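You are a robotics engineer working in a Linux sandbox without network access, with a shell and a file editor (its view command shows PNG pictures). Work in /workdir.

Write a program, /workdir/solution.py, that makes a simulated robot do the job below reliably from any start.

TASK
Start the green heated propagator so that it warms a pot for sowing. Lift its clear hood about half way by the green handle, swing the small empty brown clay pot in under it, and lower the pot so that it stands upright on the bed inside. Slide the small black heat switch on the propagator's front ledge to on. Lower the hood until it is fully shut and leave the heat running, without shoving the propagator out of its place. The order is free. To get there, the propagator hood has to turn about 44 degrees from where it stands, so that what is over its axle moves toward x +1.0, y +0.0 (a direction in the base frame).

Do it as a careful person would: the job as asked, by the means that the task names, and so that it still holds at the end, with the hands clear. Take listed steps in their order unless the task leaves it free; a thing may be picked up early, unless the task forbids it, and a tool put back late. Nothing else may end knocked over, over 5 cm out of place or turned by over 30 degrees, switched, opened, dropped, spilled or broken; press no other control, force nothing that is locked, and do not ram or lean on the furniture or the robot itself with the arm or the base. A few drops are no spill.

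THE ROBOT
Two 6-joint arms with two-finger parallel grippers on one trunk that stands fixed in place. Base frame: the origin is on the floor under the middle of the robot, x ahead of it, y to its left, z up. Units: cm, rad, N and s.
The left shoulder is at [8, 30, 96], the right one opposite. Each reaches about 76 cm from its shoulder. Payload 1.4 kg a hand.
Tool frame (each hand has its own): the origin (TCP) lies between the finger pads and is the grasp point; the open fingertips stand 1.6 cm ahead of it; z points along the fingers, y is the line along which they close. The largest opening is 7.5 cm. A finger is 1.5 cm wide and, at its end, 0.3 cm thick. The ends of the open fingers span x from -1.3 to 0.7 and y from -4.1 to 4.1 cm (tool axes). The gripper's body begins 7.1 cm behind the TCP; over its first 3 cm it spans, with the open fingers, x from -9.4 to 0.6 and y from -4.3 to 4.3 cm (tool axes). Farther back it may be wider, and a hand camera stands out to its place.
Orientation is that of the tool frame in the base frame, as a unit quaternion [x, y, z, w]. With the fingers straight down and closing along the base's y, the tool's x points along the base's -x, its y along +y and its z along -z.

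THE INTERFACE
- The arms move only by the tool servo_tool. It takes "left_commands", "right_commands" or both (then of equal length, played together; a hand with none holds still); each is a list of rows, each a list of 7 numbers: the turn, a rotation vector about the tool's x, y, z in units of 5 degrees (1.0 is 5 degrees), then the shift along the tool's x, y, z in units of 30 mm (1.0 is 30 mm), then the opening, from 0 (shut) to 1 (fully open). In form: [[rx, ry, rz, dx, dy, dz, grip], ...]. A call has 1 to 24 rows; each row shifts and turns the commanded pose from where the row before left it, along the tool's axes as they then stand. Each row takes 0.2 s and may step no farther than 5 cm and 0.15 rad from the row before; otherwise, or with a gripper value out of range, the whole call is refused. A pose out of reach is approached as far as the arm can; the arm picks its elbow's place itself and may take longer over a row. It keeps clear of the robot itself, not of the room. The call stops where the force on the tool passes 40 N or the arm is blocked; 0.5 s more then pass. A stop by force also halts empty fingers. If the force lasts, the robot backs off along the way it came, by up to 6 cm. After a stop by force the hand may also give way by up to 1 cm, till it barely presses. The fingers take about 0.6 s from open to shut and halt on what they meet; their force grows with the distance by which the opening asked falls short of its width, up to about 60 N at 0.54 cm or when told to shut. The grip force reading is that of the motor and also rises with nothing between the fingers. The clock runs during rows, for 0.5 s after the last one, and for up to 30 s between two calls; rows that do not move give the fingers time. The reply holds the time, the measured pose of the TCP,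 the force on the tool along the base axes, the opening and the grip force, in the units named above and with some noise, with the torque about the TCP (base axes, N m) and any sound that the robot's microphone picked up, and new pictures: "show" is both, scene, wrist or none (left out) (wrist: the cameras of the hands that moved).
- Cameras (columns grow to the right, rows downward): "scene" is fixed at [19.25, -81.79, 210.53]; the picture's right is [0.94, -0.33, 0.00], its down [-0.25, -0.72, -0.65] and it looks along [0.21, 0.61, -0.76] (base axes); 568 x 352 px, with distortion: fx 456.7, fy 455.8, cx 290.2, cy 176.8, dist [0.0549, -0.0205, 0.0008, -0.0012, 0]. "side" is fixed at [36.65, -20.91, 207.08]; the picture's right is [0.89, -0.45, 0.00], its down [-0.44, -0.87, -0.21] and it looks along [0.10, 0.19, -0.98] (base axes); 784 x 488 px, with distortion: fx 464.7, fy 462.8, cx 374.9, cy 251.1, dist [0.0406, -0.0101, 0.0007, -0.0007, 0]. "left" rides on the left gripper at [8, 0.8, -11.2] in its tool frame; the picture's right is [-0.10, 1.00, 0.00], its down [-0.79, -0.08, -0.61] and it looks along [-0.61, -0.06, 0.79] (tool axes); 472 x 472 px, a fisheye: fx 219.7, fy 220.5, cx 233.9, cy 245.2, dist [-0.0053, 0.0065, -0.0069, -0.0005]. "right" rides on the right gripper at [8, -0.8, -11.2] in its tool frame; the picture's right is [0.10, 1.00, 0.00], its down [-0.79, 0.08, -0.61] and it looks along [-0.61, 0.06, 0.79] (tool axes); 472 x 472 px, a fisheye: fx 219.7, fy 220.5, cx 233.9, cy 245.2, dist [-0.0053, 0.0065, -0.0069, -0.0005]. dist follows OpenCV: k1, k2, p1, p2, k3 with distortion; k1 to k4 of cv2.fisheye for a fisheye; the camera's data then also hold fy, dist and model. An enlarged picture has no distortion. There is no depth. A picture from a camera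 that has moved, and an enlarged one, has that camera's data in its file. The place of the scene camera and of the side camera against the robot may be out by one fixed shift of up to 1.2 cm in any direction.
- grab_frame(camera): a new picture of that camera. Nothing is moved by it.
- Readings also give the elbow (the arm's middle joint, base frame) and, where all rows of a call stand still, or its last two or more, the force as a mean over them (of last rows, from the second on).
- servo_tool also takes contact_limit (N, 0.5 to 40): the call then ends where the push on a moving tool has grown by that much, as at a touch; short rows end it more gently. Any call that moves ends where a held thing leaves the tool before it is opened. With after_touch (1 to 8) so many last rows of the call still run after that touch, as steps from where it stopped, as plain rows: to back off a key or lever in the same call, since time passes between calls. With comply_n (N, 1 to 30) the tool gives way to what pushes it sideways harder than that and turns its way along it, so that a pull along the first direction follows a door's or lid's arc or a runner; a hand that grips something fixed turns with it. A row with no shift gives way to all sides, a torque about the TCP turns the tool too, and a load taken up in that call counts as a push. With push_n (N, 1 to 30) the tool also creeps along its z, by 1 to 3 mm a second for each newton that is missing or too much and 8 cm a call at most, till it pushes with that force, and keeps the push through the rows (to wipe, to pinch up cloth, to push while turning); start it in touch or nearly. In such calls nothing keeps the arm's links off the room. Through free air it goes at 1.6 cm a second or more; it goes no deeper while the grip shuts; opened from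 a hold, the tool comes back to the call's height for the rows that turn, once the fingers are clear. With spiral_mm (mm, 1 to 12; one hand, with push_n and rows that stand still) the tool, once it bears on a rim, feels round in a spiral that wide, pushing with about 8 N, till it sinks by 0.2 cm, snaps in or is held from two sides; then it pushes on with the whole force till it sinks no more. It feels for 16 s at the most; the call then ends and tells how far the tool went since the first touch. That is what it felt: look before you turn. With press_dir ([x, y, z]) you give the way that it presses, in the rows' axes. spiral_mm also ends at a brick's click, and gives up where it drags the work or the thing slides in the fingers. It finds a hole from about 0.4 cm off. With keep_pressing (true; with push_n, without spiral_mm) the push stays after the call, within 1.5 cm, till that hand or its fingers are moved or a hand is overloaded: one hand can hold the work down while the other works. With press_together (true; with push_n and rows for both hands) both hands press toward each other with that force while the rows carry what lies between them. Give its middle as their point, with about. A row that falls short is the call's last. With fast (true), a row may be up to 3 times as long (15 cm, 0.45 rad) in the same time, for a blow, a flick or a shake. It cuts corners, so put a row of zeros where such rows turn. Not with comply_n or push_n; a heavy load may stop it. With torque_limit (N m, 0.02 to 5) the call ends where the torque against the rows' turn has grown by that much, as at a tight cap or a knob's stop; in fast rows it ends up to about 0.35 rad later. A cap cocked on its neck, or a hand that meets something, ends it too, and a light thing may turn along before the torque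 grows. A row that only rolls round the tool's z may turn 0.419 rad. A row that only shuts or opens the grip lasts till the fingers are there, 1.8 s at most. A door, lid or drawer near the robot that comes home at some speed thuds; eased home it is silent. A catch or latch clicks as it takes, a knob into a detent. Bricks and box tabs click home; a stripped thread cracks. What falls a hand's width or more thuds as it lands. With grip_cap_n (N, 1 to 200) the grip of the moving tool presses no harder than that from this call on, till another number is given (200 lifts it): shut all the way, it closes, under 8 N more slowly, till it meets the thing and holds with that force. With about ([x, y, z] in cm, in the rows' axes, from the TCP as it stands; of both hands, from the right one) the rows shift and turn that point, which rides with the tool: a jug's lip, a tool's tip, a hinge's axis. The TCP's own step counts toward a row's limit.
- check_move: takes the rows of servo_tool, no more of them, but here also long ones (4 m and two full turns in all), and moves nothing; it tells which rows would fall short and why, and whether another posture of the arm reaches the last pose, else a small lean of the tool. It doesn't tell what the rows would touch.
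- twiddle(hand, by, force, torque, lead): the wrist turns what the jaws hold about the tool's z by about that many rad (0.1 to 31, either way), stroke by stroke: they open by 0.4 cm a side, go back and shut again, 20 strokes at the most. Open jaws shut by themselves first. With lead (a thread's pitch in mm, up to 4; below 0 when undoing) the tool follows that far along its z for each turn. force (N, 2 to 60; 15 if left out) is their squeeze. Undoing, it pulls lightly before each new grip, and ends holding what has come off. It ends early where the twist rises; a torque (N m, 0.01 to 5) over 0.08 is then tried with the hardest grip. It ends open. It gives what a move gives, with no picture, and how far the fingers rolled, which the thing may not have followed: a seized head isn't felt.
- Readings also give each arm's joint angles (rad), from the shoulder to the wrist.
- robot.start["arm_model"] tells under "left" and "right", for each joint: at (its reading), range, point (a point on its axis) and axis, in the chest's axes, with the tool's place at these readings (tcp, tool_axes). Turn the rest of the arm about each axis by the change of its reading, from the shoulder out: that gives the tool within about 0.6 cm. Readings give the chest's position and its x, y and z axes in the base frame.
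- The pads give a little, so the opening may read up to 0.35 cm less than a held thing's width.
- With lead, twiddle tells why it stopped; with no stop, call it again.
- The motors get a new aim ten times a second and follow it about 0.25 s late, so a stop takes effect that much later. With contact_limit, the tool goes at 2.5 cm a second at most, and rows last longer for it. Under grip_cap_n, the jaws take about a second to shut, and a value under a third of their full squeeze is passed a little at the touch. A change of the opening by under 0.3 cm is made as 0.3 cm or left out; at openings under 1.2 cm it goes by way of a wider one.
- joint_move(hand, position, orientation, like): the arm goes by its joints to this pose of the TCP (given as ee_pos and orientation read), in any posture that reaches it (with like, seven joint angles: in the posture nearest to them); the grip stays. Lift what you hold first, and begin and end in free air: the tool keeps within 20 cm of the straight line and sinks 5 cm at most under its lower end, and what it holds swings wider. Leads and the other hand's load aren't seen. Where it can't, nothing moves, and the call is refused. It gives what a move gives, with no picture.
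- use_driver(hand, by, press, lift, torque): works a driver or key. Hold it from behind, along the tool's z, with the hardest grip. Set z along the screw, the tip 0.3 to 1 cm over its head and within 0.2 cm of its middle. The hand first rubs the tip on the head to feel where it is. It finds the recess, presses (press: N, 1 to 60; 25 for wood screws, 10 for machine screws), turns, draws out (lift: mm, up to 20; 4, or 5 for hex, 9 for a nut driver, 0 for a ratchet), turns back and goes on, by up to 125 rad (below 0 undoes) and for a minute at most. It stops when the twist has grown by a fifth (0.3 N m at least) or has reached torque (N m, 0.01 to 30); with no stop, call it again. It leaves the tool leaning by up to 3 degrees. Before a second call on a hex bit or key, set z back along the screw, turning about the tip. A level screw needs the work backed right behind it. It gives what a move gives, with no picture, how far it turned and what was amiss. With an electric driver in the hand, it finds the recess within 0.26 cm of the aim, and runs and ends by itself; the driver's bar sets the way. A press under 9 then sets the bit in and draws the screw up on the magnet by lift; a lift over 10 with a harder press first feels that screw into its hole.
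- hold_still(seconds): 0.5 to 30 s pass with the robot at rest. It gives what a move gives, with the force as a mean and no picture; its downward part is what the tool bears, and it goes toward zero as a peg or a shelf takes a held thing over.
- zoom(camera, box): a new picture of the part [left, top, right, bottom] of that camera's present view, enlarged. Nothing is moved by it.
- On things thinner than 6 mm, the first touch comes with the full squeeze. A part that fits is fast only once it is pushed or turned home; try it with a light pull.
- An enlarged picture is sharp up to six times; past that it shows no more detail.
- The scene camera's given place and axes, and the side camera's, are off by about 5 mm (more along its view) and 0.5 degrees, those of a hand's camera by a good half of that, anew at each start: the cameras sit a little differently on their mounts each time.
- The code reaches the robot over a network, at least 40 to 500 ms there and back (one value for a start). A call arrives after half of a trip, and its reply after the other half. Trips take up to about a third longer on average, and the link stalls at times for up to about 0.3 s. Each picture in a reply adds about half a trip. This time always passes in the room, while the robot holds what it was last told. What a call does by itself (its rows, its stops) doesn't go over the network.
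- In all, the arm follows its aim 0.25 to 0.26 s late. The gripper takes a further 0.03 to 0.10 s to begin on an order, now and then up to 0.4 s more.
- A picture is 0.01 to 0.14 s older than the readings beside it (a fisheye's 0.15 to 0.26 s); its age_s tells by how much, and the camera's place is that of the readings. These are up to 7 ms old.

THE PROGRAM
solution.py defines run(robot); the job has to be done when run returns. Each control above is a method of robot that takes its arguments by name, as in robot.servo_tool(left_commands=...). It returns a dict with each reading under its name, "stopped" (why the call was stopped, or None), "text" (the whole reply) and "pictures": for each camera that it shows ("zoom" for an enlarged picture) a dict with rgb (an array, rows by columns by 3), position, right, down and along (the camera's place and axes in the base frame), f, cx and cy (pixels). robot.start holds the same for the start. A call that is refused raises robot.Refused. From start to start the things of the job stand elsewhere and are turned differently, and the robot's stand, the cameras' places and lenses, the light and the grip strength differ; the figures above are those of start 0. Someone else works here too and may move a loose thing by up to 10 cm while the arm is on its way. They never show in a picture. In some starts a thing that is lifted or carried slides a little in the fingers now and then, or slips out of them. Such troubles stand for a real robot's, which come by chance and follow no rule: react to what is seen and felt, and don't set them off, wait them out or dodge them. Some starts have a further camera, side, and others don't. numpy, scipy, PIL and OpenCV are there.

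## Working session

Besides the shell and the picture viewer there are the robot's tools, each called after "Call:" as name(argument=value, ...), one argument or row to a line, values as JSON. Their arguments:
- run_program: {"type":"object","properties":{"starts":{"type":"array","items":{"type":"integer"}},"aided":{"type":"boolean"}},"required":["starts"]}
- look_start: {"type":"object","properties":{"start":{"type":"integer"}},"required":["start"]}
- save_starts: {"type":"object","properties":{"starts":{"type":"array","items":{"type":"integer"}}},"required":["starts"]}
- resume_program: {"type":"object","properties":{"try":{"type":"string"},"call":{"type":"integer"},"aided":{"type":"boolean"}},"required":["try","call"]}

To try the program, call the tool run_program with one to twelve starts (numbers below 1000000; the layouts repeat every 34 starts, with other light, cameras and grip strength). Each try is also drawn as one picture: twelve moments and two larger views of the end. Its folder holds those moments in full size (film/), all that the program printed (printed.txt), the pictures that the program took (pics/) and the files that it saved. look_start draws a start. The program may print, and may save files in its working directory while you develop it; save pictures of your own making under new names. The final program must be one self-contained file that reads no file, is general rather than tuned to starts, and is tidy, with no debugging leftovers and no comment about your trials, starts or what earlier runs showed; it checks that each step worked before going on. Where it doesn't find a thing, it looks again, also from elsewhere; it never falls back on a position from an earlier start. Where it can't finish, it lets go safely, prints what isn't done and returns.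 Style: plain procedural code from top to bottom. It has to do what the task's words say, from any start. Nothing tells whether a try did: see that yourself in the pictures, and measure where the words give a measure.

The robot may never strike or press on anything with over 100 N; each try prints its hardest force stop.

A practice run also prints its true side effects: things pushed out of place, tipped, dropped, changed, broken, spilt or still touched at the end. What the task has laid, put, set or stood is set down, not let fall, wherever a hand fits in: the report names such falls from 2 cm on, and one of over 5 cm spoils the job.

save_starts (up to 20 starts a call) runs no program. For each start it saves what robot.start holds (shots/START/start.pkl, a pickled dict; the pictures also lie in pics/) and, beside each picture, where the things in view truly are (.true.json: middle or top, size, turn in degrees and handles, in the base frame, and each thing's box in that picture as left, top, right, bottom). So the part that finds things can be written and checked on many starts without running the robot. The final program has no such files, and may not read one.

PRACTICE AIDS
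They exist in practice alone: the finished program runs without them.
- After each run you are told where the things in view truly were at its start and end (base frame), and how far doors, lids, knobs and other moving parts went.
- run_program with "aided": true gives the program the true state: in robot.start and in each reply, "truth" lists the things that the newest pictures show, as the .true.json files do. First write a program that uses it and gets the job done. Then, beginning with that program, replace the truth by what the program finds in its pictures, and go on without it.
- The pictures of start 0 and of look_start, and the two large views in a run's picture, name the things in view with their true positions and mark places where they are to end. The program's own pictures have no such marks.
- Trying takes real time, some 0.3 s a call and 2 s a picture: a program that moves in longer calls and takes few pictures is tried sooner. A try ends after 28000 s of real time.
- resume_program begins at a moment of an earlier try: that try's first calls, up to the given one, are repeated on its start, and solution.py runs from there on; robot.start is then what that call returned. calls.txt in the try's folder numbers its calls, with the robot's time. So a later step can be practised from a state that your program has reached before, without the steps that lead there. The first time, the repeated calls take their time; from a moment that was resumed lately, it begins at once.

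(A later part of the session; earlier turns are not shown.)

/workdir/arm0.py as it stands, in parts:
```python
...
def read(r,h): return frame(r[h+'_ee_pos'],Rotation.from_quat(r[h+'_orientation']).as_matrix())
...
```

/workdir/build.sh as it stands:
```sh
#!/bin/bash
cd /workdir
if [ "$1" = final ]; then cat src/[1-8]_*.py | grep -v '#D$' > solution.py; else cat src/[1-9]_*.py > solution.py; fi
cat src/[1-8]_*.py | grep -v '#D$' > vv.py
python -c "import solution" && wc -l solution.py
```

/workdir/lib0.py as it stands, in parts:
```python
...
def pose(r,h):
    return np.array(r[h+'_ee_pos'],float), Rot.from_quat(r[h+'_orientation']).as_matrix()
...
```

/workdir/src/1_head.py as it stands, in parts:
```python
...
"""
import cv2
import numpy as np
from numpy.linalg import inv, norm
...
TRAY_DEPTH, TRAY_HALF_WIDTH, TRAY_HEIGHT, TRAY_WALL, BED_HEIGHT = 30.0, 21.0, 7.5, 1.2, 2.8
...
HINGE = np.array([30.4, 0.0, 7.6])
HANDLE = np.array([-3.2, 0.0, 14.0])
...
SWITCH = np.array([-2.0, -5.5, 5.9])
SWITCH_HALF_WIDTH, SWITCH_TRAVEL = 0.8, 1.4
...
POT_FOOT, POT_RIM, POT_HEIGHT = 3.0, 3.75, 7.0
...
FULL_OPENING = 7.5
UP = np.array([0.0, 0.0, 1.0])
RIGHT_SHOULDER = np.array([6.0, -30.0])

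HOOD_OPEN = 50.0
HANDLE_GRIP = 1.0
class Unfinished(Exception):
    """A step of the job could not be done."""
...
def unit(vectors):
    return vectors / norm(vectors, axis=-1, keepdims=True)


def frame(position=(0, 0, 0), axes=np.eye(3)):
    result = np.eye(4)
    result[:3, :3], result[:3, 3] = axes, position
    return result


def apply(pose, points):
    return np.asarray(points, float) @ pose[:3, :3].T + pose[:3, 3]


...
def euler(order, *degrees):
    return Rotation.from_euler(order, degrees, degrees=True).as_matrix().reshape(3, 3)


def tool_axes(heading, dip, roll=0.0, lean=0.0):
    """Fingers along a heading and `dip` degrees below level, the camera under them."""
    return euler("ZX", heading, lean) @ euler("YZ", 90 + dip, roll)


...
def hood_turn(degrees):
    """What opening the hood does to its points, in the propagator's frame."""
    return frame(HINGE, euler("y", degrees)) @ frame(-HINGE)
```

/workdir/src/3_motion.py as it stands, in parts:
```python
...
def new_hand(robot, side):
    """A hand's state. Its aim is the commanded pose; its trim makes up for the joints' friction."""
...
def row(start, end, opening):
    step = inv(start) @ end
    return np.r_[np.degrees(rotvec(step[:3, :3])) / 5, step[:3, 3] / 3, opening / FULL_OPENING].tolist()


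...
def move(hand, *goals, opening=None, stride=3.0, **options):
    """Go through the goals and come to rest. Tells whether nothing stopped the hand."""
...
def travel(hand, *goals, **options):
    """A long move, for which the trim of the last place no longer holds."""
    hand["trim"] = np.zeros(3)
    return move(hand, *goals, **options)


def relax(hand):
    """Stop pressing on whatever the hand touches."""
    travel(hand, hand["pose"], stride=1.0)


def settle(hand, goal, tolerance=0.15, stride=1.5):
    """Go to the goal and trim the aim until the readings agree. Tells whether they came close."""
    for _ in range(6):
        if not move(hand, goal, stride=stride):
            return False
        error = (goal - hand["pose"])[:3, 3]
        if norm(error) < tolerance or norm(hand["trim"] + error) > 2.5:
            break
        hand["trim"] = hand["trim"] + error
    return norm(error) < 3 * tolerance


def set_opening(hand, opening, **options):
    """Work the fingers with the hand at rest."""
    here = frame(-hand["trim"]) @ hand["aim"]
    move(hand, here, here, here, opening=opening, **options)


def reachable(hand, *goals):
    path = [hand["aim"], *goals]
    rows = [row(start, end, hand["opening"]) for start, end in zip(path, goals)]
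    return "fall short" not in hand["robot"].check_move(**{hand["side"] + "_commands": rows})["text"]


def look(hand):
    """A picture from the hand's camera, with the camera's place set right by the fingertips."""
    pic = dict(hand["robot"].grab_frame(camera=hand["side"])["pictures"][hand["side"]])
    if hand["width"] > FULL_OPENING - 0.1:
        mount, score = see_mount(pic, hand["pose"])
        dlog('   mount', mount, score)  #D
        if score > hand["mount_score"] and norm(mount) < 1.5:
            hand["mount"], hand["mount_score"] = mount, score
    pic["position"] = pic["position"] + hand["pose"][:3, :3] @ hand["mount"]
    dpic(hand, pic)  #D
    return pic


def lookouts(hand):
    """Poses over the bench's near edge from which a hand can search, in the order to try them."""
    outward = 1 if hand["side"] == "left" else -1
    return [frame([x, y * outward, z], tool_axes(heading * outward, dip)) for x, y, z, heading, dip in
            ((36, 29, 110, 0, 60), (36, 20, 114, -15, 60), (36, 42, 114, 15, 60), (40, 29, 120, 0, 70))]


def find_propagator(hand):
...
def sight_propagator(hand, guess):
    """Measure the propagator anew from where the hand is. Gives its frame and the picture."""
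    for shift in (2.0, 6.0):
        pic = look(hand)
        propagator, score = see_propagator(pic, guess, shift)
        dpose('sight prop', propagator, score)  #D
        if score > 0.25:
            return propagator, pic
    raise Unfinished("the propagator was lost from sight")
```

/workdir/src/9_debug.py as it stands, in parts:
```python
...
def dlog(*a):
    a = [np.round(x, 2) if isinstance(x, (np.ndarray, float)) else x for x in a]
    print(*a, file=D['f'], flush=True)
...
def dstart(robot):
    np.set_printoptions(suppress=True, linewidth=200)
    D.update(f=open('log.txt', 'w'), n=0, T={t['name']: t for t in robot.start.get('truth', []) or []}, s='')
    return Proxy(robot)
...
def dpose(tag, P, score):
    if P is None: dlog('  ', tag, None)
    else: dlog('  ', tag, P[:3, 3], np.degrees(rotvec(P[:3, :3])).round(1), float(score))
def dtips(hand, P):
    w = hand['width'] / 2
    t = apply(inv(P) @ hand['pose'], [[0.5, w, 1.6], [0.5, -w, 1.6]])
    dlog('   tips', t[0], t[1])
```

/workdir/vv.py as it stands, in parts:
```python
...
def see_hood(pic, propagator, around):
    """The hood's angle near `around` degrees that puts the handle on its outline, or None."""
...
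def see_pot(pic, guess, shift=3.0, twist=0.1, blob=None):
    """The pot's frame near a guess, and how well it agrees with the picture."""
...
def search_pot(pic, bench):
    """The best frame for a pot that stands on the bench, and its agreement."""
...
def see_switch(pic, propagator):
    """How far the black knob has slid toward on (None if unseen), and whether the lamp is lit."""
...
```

View /workdir/v/a.png

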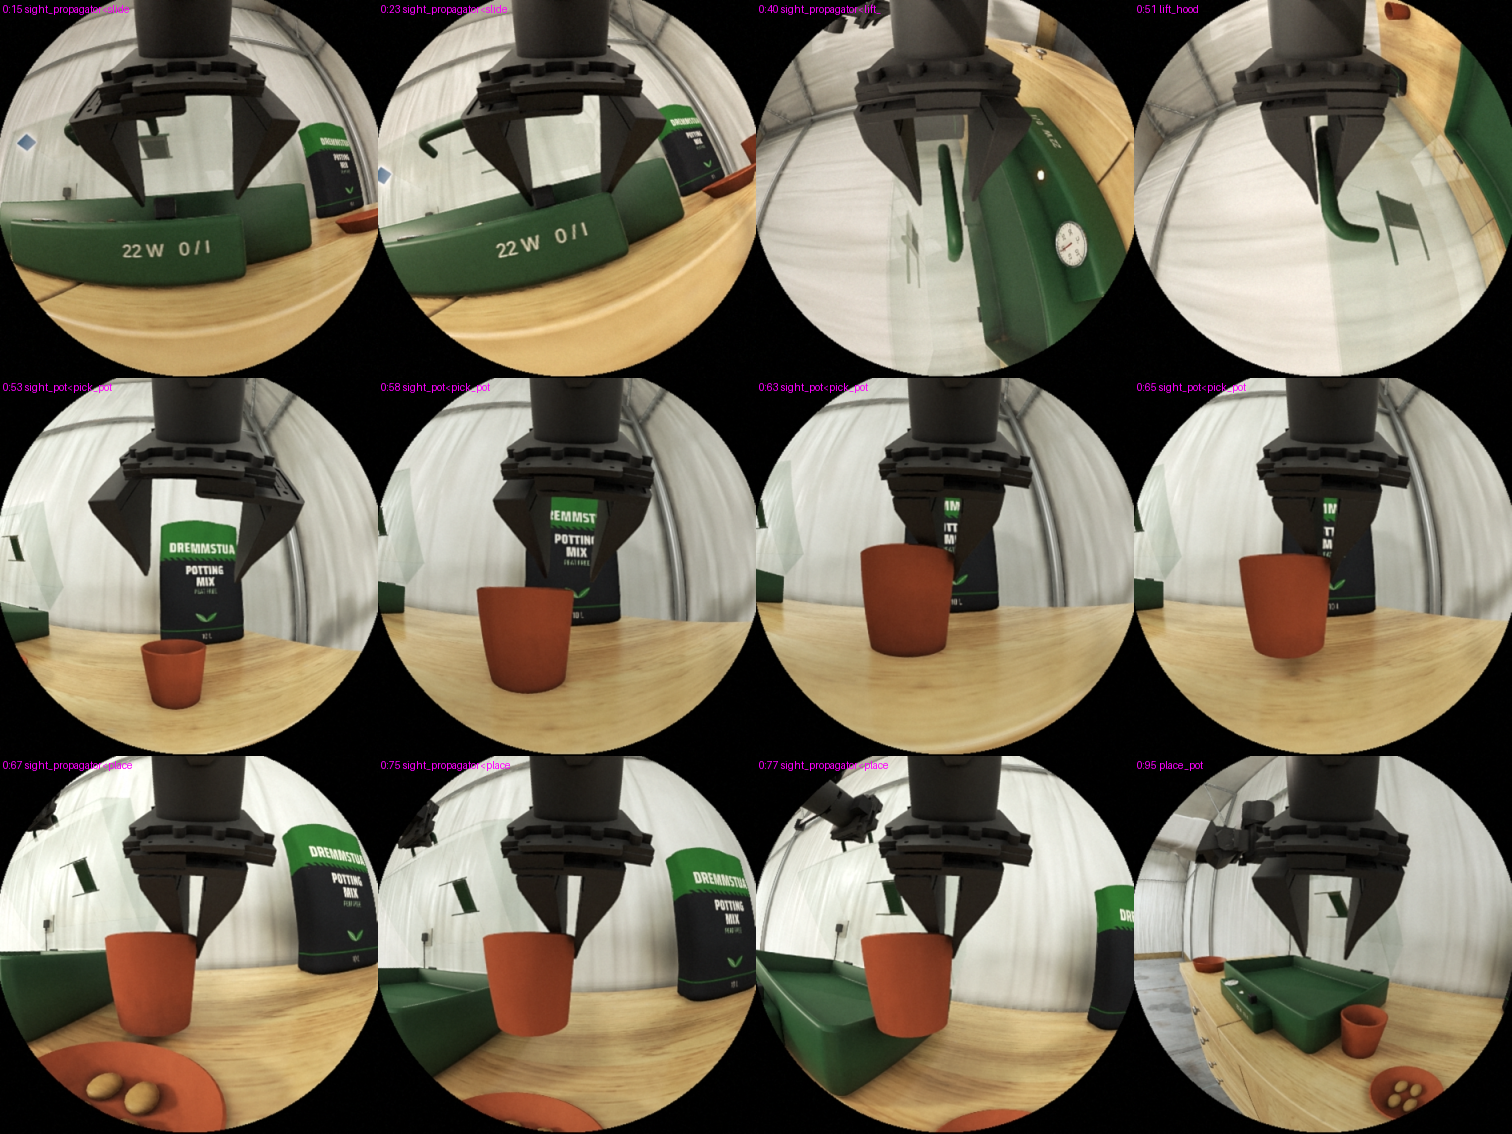

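```bash
cd /workdir && python - <<'EOF'
s=open('src/3_motion.py').read()
a=s.index('def settle(');b=s.index('def set_opening')
s=s[:a]+'''def settle(hand, goal, tolerance=0.2, stride=1.5):
    """Go to the goal and trim the aim until the readings agree. Tells whether they came close."""
    for _ in range(6):
        unhindered = move(hand, goal, stride=stride)
        error = (goal - hand["pose"])[:3, 3]
        trim = np.clip(hand["trim"] + error, -MOST_TRIM, MOST_TRIM)
        if not unhindered or norm(trim - hand["trim"]) < tolerance:
            break
        hand["trim"] = trim
    return norm(error) < 3 * tolerance


'''+s[b:]
a=s.index('def reachable(');b=s.index('def look(')
s=s[:a]+'''def count_reachable(hand, goals):
    """How many of the goals, taken in turn, the arm can reach before one falls short."""
    rows = [row(start, end, hand["opening"]) for start, end in zip([hand["aim"]] + goals, goals)]
    reply = hand["robot"].check_move(**{hand["side"] + "_commands": rows})
    short = re.search(r"fall short: row (\\d+)", reply["text"])
    dlog('   check', reply["text"][:150])  #D
    return int(short[1]) - 1 if short else len(goals)


'''+s[b:]
s=s.replace('if score > 0.25:','if score > 0.35:')
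open('src/3_motion.py','w').write(s)
s=open('src/1_head.py').read()
s=s.replace('import cv2\n','import re\n\nimport cv2\n').replace('HOOD_OPEN = 50.0','MOST_TRIM = np.array([1.5, 1.5, 4.0])\nHOOD_OPEN = 50.0')
open('src/1_head.py','w').write(s)
EOF
cat > src/4_task.py <<'EOF'

# ---------------------------------------------------------------- the switch

def heat_is_on(hand, propagator):
    travel(hand, propagator @ frame([-12, -3, 15], tool_axes(0, 45)), opening=FULL_OPENING)
    propagator, pic = sight_propagator(hand, propagator)
    slide, lit = see_switch(pic, propagator)
    dlog('   switch', slide, lit, 'hood', see_hood(pic, propagator, 2))  #D
    return lit and (slide is None or slide > SWITCH_TRAVEL - 0.3)


def pinch_pose(tip, roll):
    """The tool's pose that puts the open left fingertip at `tip`, from the switch's middle."""
    return frame(SWITCH + tip, tool_axes(0, 21, roll)) @ frame([-0.5, -FULL_OPENING / 2, -1.6])


def slide_switch(hand, propagator):
    """Squeeze the knob toward the ledge's end, since a plain push would shove the propagator."""
    before = pinch_pose([-6.0, 1.7, 1.5], 0)
    travel(hand, propagator @ before)
    for tip in ([-2.2, 1.7, 0.5], [0.0, 1.7, 0.1]):
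        propagator, _ = sight_propagator(hand, propagator)
        settle(hand, propagator @ pinch_pose(tip, 0), 0.3)
    propagator, _ = sight_propagator(hand, propagator)
    settle(hand, propagator @ pinch_pose([0.0, SWITCH_HALF_WIDTH + 0.15, -0.1], 0))
    dtips(hand, propagator)  #D
    astride = propagator @ pinch_pose([0.0, SWITCH_HALF_WIDTH - 0.2, -1.1], 14)
    move(hand, propagator @ pinch_pose([0.0, SWITCH_HALF_WIDTH - 0.4, -0.1], 0), astride, stride=1.0)
    dtips(hand, sight_propagator(hand, propagator)[0])  #D
    for _ in range(3):
        if move(hand, astride, astride, astride, astride, opening=4.6, grip_cap_n=35):
            break
    dtips(hand, sight_propagator(hand, propagator)[0])  #D
    relax(hand)
    set_opening(hand, 6.8, grip_cap_n=200)
    move(hand, frame(UP * 1.5) @ hand["pose"], propagator @ before, stride=1.5)


def switch_on(hand, propagator):
    for _ in range(3):
        if heat_is_on(hand, propagator):
            return
        slide_switch(hand, propagator)
    if not heat_is_on(hand, propagator):
        raise Unfinished("the heat switch did not slide to on")


# ---------------------------------------------------------------- the hood

def handle_pose(angle, back=0.0):
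    """Fingers over and under the handle of the hood that stands at `angle`."""
    return frame(apply(hood_turn(angle), HANDLE) + [0.2 - back, 0, 0], tool_axes(0, -angle / 4, 90))


def hood_angle(hand, propagator):
    """The hood's angle, told by the hand at its handle."""
    x, _, z = apply(inv(propagator), hand["pose"][:3, 3]) - HINGE
    return np.degrees(np.arctan2(z, -x) - np.arctan2((HANDLE - HINGE)[2], (HINGE - HANDLE)[0]))


def swing_hood(hand, propagator, end, stride=1.2):
    """Lead the handle along its arc to the angle `end`."""
    for _ in range(4):
        start = hood_angle(hand, propagator)
        angles = np.linspace(start, end, int(abs(end - start) * 0.6 / stride) + 2)[1:]
        if move(hand, *[propagator @ handle_pose(angle) for angle in angles]):
            break
    dlog('   hood angle', hood_angle(hand, propagator))  #D


def lift_hood(hand, propagator):
    travel(hand, propagator @ handle_pose(0, 9), opening=FULL_OPENING)
    propagator, _ = sight_propagator(hand, propagator)
    move(hand, propagator @ handle_pose(0, 4), opening=4.0)
    propagator, _ = sight_propagator(hand, propagator)
    settle(hand, propagator @ handle_pose(0), 0.25)
    set_opening(hand, HANDLE_GRIP)
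    look(hand)  #D
    swing_hood(hand, propagator, HOOD_OPEN)
    look(hand)  #D
    return propagator


def shut_hood(hand, propagator):
    swing_hood(hand, propagator, 4)
    swing_hood(hand, propagator, -4, 0.4)
    relax(hand)
    set_opening(hand, 3.5)
    move(hand, propagator @ handle_pose(0, 9), stride=1.5)


# ---------------------------------------------------------------- the pot

def bearing(pose):
    """The heading from the right shoulder to a frame, in degrees."""
    x, y = pose[:2, 3] - RIGHT_SHOULDER
    return np.degrees(np.arctan2(y, x))


def headed(pose, heading):
    """The frame, turned about its z until its x has that heading."""
    left = unit(np.cross(pose[:3, 2], euler("z", heading)[:, 0]))
    return frame(pose[:3, 3], np.column_stack([np.cross(left, pose[:3, 2]), left, pose[:3, 2]]))


def wall_pose(pot, back=0.0, above=0.0):
    """The tool's pose with one finger in the pot and one outside its right wall."""
    grasp = frame([0.6 - back, -3.2, POT_HEIGHT - 1.25 + above], tool_axes(0, 36, lean=6))
    return headed(pot, bearing(pot) - 8) @ grasp


def find_pot(hand, bench):
    for lookout in lookouts(hand):
        travel(hand, lookout, opening=FULL_OPENING)
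        pot, score = search_pot(look(hand), bench)
        dpose('search pot', pot, score)  #D
        if score > 0.5:
            return pot
    raise Unfinished("the pot was not found")


def sight_pot(hand, guess):
    """The pot's frame, measured anew near a guess; None where it is not seen there."""
    pot, score = see_pot(look(hand), guess)
    dpose('sight pot', pot, score)  #D
    return pot if score > 0.5 and norm((pot - guess)[:3, 3]) < 3 else None


def sight_held(hand, held):
    """The pot's frame in the tool's axes, or None where the fingers have lost it."""
    pot = sight_pot(hand, hand["pose"] @ held) if 0.15 < hand["width"] < 1.5 else None
    if pot is not None: dpose('tool in pot', inv(headed(pot, np.degrees(np.arctan2(-hand["pose"][0, 1], hand["pose"][1, 1])))) @ hand["pose"] @ frame(axes=euler('y', -90)), hand["width"])  #D
    return None if pot is None else inv(hand["pose"]) @ pot


def pick_pot(hand, pot):
    """Take the pot by its wall and lift it a little. Gives its frame in the tool's axes, or None."""
    travel(hand, wall_pose(pot, 7, 9), opening=3.6)
    for above, tolerance in ((4.0, 0.3), (0.0, 0.2)):
        pot = sight_pot(hand, pot)
        if pot is None:
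            return None
        move(hand, wall_pose(pot, 0, above + 3.5))
        settle(hand, wall_pose(pot, 0, above), tolerance, 1.0)
    pot = sight_pot(hand, pot)
    if pot is None or norm((wall_pose(pot) - hand["pose"])[:3, 3]) > 1.0:
        return None
    dpose('tool in grasp', inv(wall_pose(pot)) @ hand["pose"], 0)  #D
    set_opening(hand, 1.5)
    set_opening(hand, 0.0)
    held = inv(hand["pose"]) @ pot
    sight_held(hand, held)  #D
    hand["trim"] = UP * 2.0
    move(hand, frame(UP * 4.0) @ hand["pose"], stride=1.5)
    return sight_held(hand, held)


def carry_pose(held, place, lean, swivel=-12):
    """The tool's pose that has the held pot over `place`, leaning back by `lean` degrees."""
    axis = held[:3, 2]
    ahead = unit(np.cross([0, 1, 0], axis))
    squared = frame(held[:3, 3], np.column_stack([ahead, np.cross(axis, ahead), axis]))
    leaning = frame(UP * POT_FOOT * np.sin(np.radians(lean)), euler("y", -lean))
    return headed(place, bearing(place) + swivel) @ leaning @ inv(squared)


def bed_spot(inset, height=BED_HEIGHT):
    """A place on the tray's diagonal, `inset` from its front and its right side."""
    return frame([inset, inset - TRAY_HALF_WIDTH, height])


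def best_in_reach(hand, held, propagator, height, choices):
    """The last (inset, lean) of the choices at which the arm has some reach to spare."""
    spare = frame(1.0 * euler("z", bearing(propagator @ bed_spot(6)))[:, 0])
    count = count_reachable(hand, [spare @ carry_pose(held, propagator @ bed_spot(inset, height), lean)
                                   for inset, lean in choices])
    if count == 0:
        raise Unfinished("the bed is out of the right arm's reach")
    dlog('   choice', choices[count - 1])  #D
    return choices[count - 1]


def set_down(hand, most):
    """Lower the pot by up to `most` cm until it stands, and let go. Tells whether it stood."""
    for _ in range(int(most / 0.7)):
        height = hand["pose"][2, 3]
        move(hand, frame(-hand["trim"] - UP * 0.7) @ hand["aim"], stride=0.3)
        if height - hand["pose"][2, 3] < 0.25 and hand["pose"][2, 3] > hand["aim"][2, 3]:
            break
    else:
        return False
    relax(hand)
    set_opening(hand, 1.6)
    set_opening(hand, 3.2)
    move(hand, frame(UP * 6) @ hand["pose"] @ frame([0, 0, -2.5]), stride=1.0)
    return True


def place_pot(hand, held, propagator):
    """Carry the pot low to the tray's side, over its wall and down onto the bed."""
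    beside = propagator @ frame([10, -TRAY_HALF_WIDTH - 10, 0])
    beside[2, 3] = (hand["pose"] @ held)[2, 3]
    move(hand, carry_pose(held, beside, 12, 0), stride=2.0)
    propagator, _ = sight_propagator(hand, propagator)
    crossing = TRAY_HEIGHT + 1.5
    leans = np.arange(30, -1, -2)
    inset, lean = best_in_reach(hand, held, propagator, BED_HEIGHT + 1.5,
                                [(6.0 + lean / 40, lean) for lean in leans[4:]] + [(i, 0) for i in (7, 8, 9)])
    _, high_lean = best_in_reach(hand, held, propagator, crossing + 3, [(inset, lean) for lean in leans[:-3]])
    if not settle(hand, carry_pose(held, propagator @ frame([9, -TRAY_HALF_WIDTH - 8, crossing]), high_lean, 0), 0.4):
        return
    propagator, _ = sight_propagator(hand, propagator)
    held = sight_held(hand, held)
    if held is None:
        return
    dpose('pot in prop', inv(propagator) @ hand["pose"] @ held, 0)  #D
    move(hand, carry_pose(held, propagator @ bed_spot(inset, crossing), high_lean), stride=1.5)
    propagator, _ = sight_propagator(hand, propagator)
    held = sight_held(hand, held)
    if held is None:
        return
    dpose('pot in prop', inv(propagator) @ hand["pose"] @ held, 0)  #D
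    settle(hand, carry_pose(held, propagator @ bed_spot(inset, TRAY_HEIGHT + 0.7), high_lean), 0.4)
    settle(hand, carry_pose(held, propagator @ bed_spot(inset, BED_HEIGHT + 1.2), lean), 0.4, 1.0)
    dpose('pot in prop', inv(propagator) @ hand["pose"] @ held, 0)  #D
    set_down(hand, 4.0)
    spot = propagator @ bed_spot(inset)
    travel(hand, headed(spot, bearing(spot)) @ frame([-13, 0, 19], tool_axes(0, 50)))
    look(hand)  #D


def run(robot):
    robot = dstart(robot)  #D
    left, right = new_hand(robot, "left"), new_hand(robot, "right")
    for hand in (left, right):
        look(hand)
        travel(hand, frame([-5, 0, 1]) @ hand["pose"])
    propagator = find_propagator(left)
    switch_on(left, propagator)
    propagator = lift_hood(left, propagator)
    for _ in range(3):
        pot = find_pot(right, propagator[2, 3])
        seen, _ = sight_propagator(right, propagator)
        held = pick_pot(right, pot)
        if held is not None:
            place_pot(right, held, seen)
            if right["width"] > 2:
                break
        dlog('RETRY')  #D
        set_opening(right, 3.2)
        travel(right, frame([-4, 0, 8]) @ right["pose"])
    travel(right, lookouts(right)[0])
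    shut_hood(left, propagator)
    heat_is_on(left, propagator)
EOF
./build.sh
```

```text
752 solution.py
```

Call:
run_program(
  starts=[0,10],
  aided=true,
)

```text
start 0: the program ran to its end; ended at 145 s after 90 calls; force stops 0; side effects: none; picture: runs/009_start0/film.png
truly, at the start (base frame, cm): propagator hood middle [70.7, 23.0, 102.8], turned to -0.0 degrees (shut 0.0, open 100.0); clay pot middle [57.4, -34.0, 90.5], turned 144.0 degrees; propagator bed top [71.0, 23.0, 89.8], turned 0.0 degrees; heat switch middle [54.0, 17.5, 92.9], slid to 0.0 (shut 0.0, open 1.4); broad bean seed middle [53.6, -9.1, 87.7], turned -13.0 degrees; broad bean seed middle [56.4, -9.1, 87.7], turned 2.0 degrees; bean saucer middle [55.0, -8.0, 88.0], turned 0.0 degrees; broad bean seed middle [53.6, -6.9, 87.7], turned 3.0 degrees; broad bean seed middle [56.4, -6.9, 87.7], turned -12.0 degrees; heated propagator middle [69.0, 23.0, 90.7], turned 0.0 degrees; vent slider middle [71.0, 20.5, 106.7], slid to 0.0 (shut 0.0, open 4.8); top chest drawer middle [69.3, 55.0, 74.4], slid to 0.0 (shut 0.0, open 44.5); right store cupboard door middle [50.7, -42.7, 49.0], turned to 0.0 degrees (shut 0.0, open 108.0); soaking saucer middle [59.0, 68.0, 89.0], turned 0.0 degrees
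truly, at the end (base frame, cm): propagator hood middle [71.0, 26.6, 102.8], turned to -0.0 degrees (shut 0.0, open 100.0); clay pot middle [61.3, 2.3, 90.5], turned 169.0 degrees; propagator bed top [71.3, 26.6, 89.8], turned -3.0 degrees; heat switch middle [54.0, 20.6, 92.9], slid to 1.4 (shut 0.0, open 1.4); vent slider middle [71.2, 24.1, 106.7], slid to 0.0 (shut 0.0, open 4.8); heated propagator middle [69.3, 26.7, 90.7], turned -3.0 degrees; broad bean seed middle [53.6, -6.9, 87.7], turned 3.0 degrees; broad bean seed middle [56.4, -6.9, 87.7], turned -12.0 degrees; bean saucer middle [55.0, -8.0, 88.0], turned 0.0 degrees; broad bean seed middle [53.6, -9.1, 87.7], turned -13.0 degrees; broad bean seed middle [56.4, -9.1, 87.7], turned 2.0 degrees
truly, parts that move: propagator hood turns from 0 (shut) to 100 (open) degrees: -0 at the start, -0 to 47.1 on the way, -0 at the end; heat switch slides from 0 (shut) to 14 (open) mm: 0 at the start, 0 to 14 on the way, 14 at the end; vent slider slides from 0 (shut) to 48 (open) mm: 0 at the start, 0 to 0 on the way, 0 at the end; top chest drawer slides from 0 (shut) to 445 (open) mm: 0 at the start, 0 to 0 on the way, 0 at the end; right store cupboard door turns from 0 (shut) to 108 (open) degrees: 0 at the start, 0 to 0 on the way, 0 at the end

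start 10: the program crashed; ended at 103 s after 93 calls; force stops 0; side effects: label cup tipped; propagator hood is still touched; picture: runs/009_start10/film.png
truly, at the start (base frame, cm): propagator hood middle [70.7, 33.0, 102.8], turned to -0.0 degrees (shut 0.0, open 100.0); clay pot middle [55.7, -27.8, 90.5], turned -99.0 degrees; propagator bed top [71.0, 33.0, 89.8], turned 0.0 degrees; heat switch middle [54.0, 27.5, 92.9], slid to 0.0 (shut 0.0, open 1.4); heated propagator middle [69.0, 33.0, 90.7], turned 0.0 degrees; broad bean seed middle [53.6, 3.1, 87.7], turned 3.0 degrees; broad bean seed middle [56.4, 3.1, 87.7], turned -12.0 degrees; bean saucer middle [55.0, 2.0, 88.0], turned 0.0 degrees; broad bean seed middle [53.6, 0.9, 87.7], turned -13.0 degrees; broad bean seed middle [56.4, 0.9, 87.7], turned 2.0 degrees; vent slider middle [71.0, 30.5, 106.7], slid to 0.0 (shut 0.0, open 4.8); right store cupboard door middle [50.7, -32.7, 49.0], turned to 0.0 degrees (shut 0.0, open 108.0); left store cupboard door middle [50.7, 12.3, 49.0], turned to 0.0 degrees (shut 0.0, open 108.0)
truly, at the end (base frame, cm): propagator hood middle [81.3, 33.0, 111.6], turned to 46.1 degrees (shut 0.0, open 100.0); clay pot middle [61.3, 33.0, 93.1], turned -24.0 degrees; propagator bed top [70.9, 33.0, 89.8], turned 0.0 degrees; heat switch middle [53.9, 26.2, 92.9], slid to 1.4 (shut 0.0, open 1.4); vent slider middle [84.3, 30.4, 114.1], slid to 0.0 (shut 0.0, open 4.8); heated propagator middle [68.9, 33.0, 90.7], turned 0.0 degrees
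truly, parts that move: propagator hood turns from 0 (shut) to 100 (open) degrees: -0 at the start, -0 to 46.1 on the way, 46.1 at the end; heat switch slides from 0 (shut) to 14 (open) mm: 0 at the start, 0 to 14 on the way, 14 at the end; vent slider slides from 0 (shut) to 48 (open) mm: 0 at the start, 0 to 0 on the way, 0 at the end; right store cupboard door turns from 0 (shut) to 108 (open) degrees: 0 at the start, 0 to 0 on the way, 0 at the end; left store cupboard door turns from 0 (shut) to 108 (open) degrees: 0 at the start, 0 to 0 on the way, 0 at the end; top chest drawer slides from 0 (shut) to 445 (open) mm: 0 at the start, 0 to 0 on the way, 0 at the end
Traceback (most recent call last):
  File "solution.py", line 696, in run
    pot = find_pot(right, propagator[2, 3])
  File "solution.py", line 573, in find_pot
    raise Unfinished("the pot was not found")
<run_path>.Unfinished: the pot was not found
```

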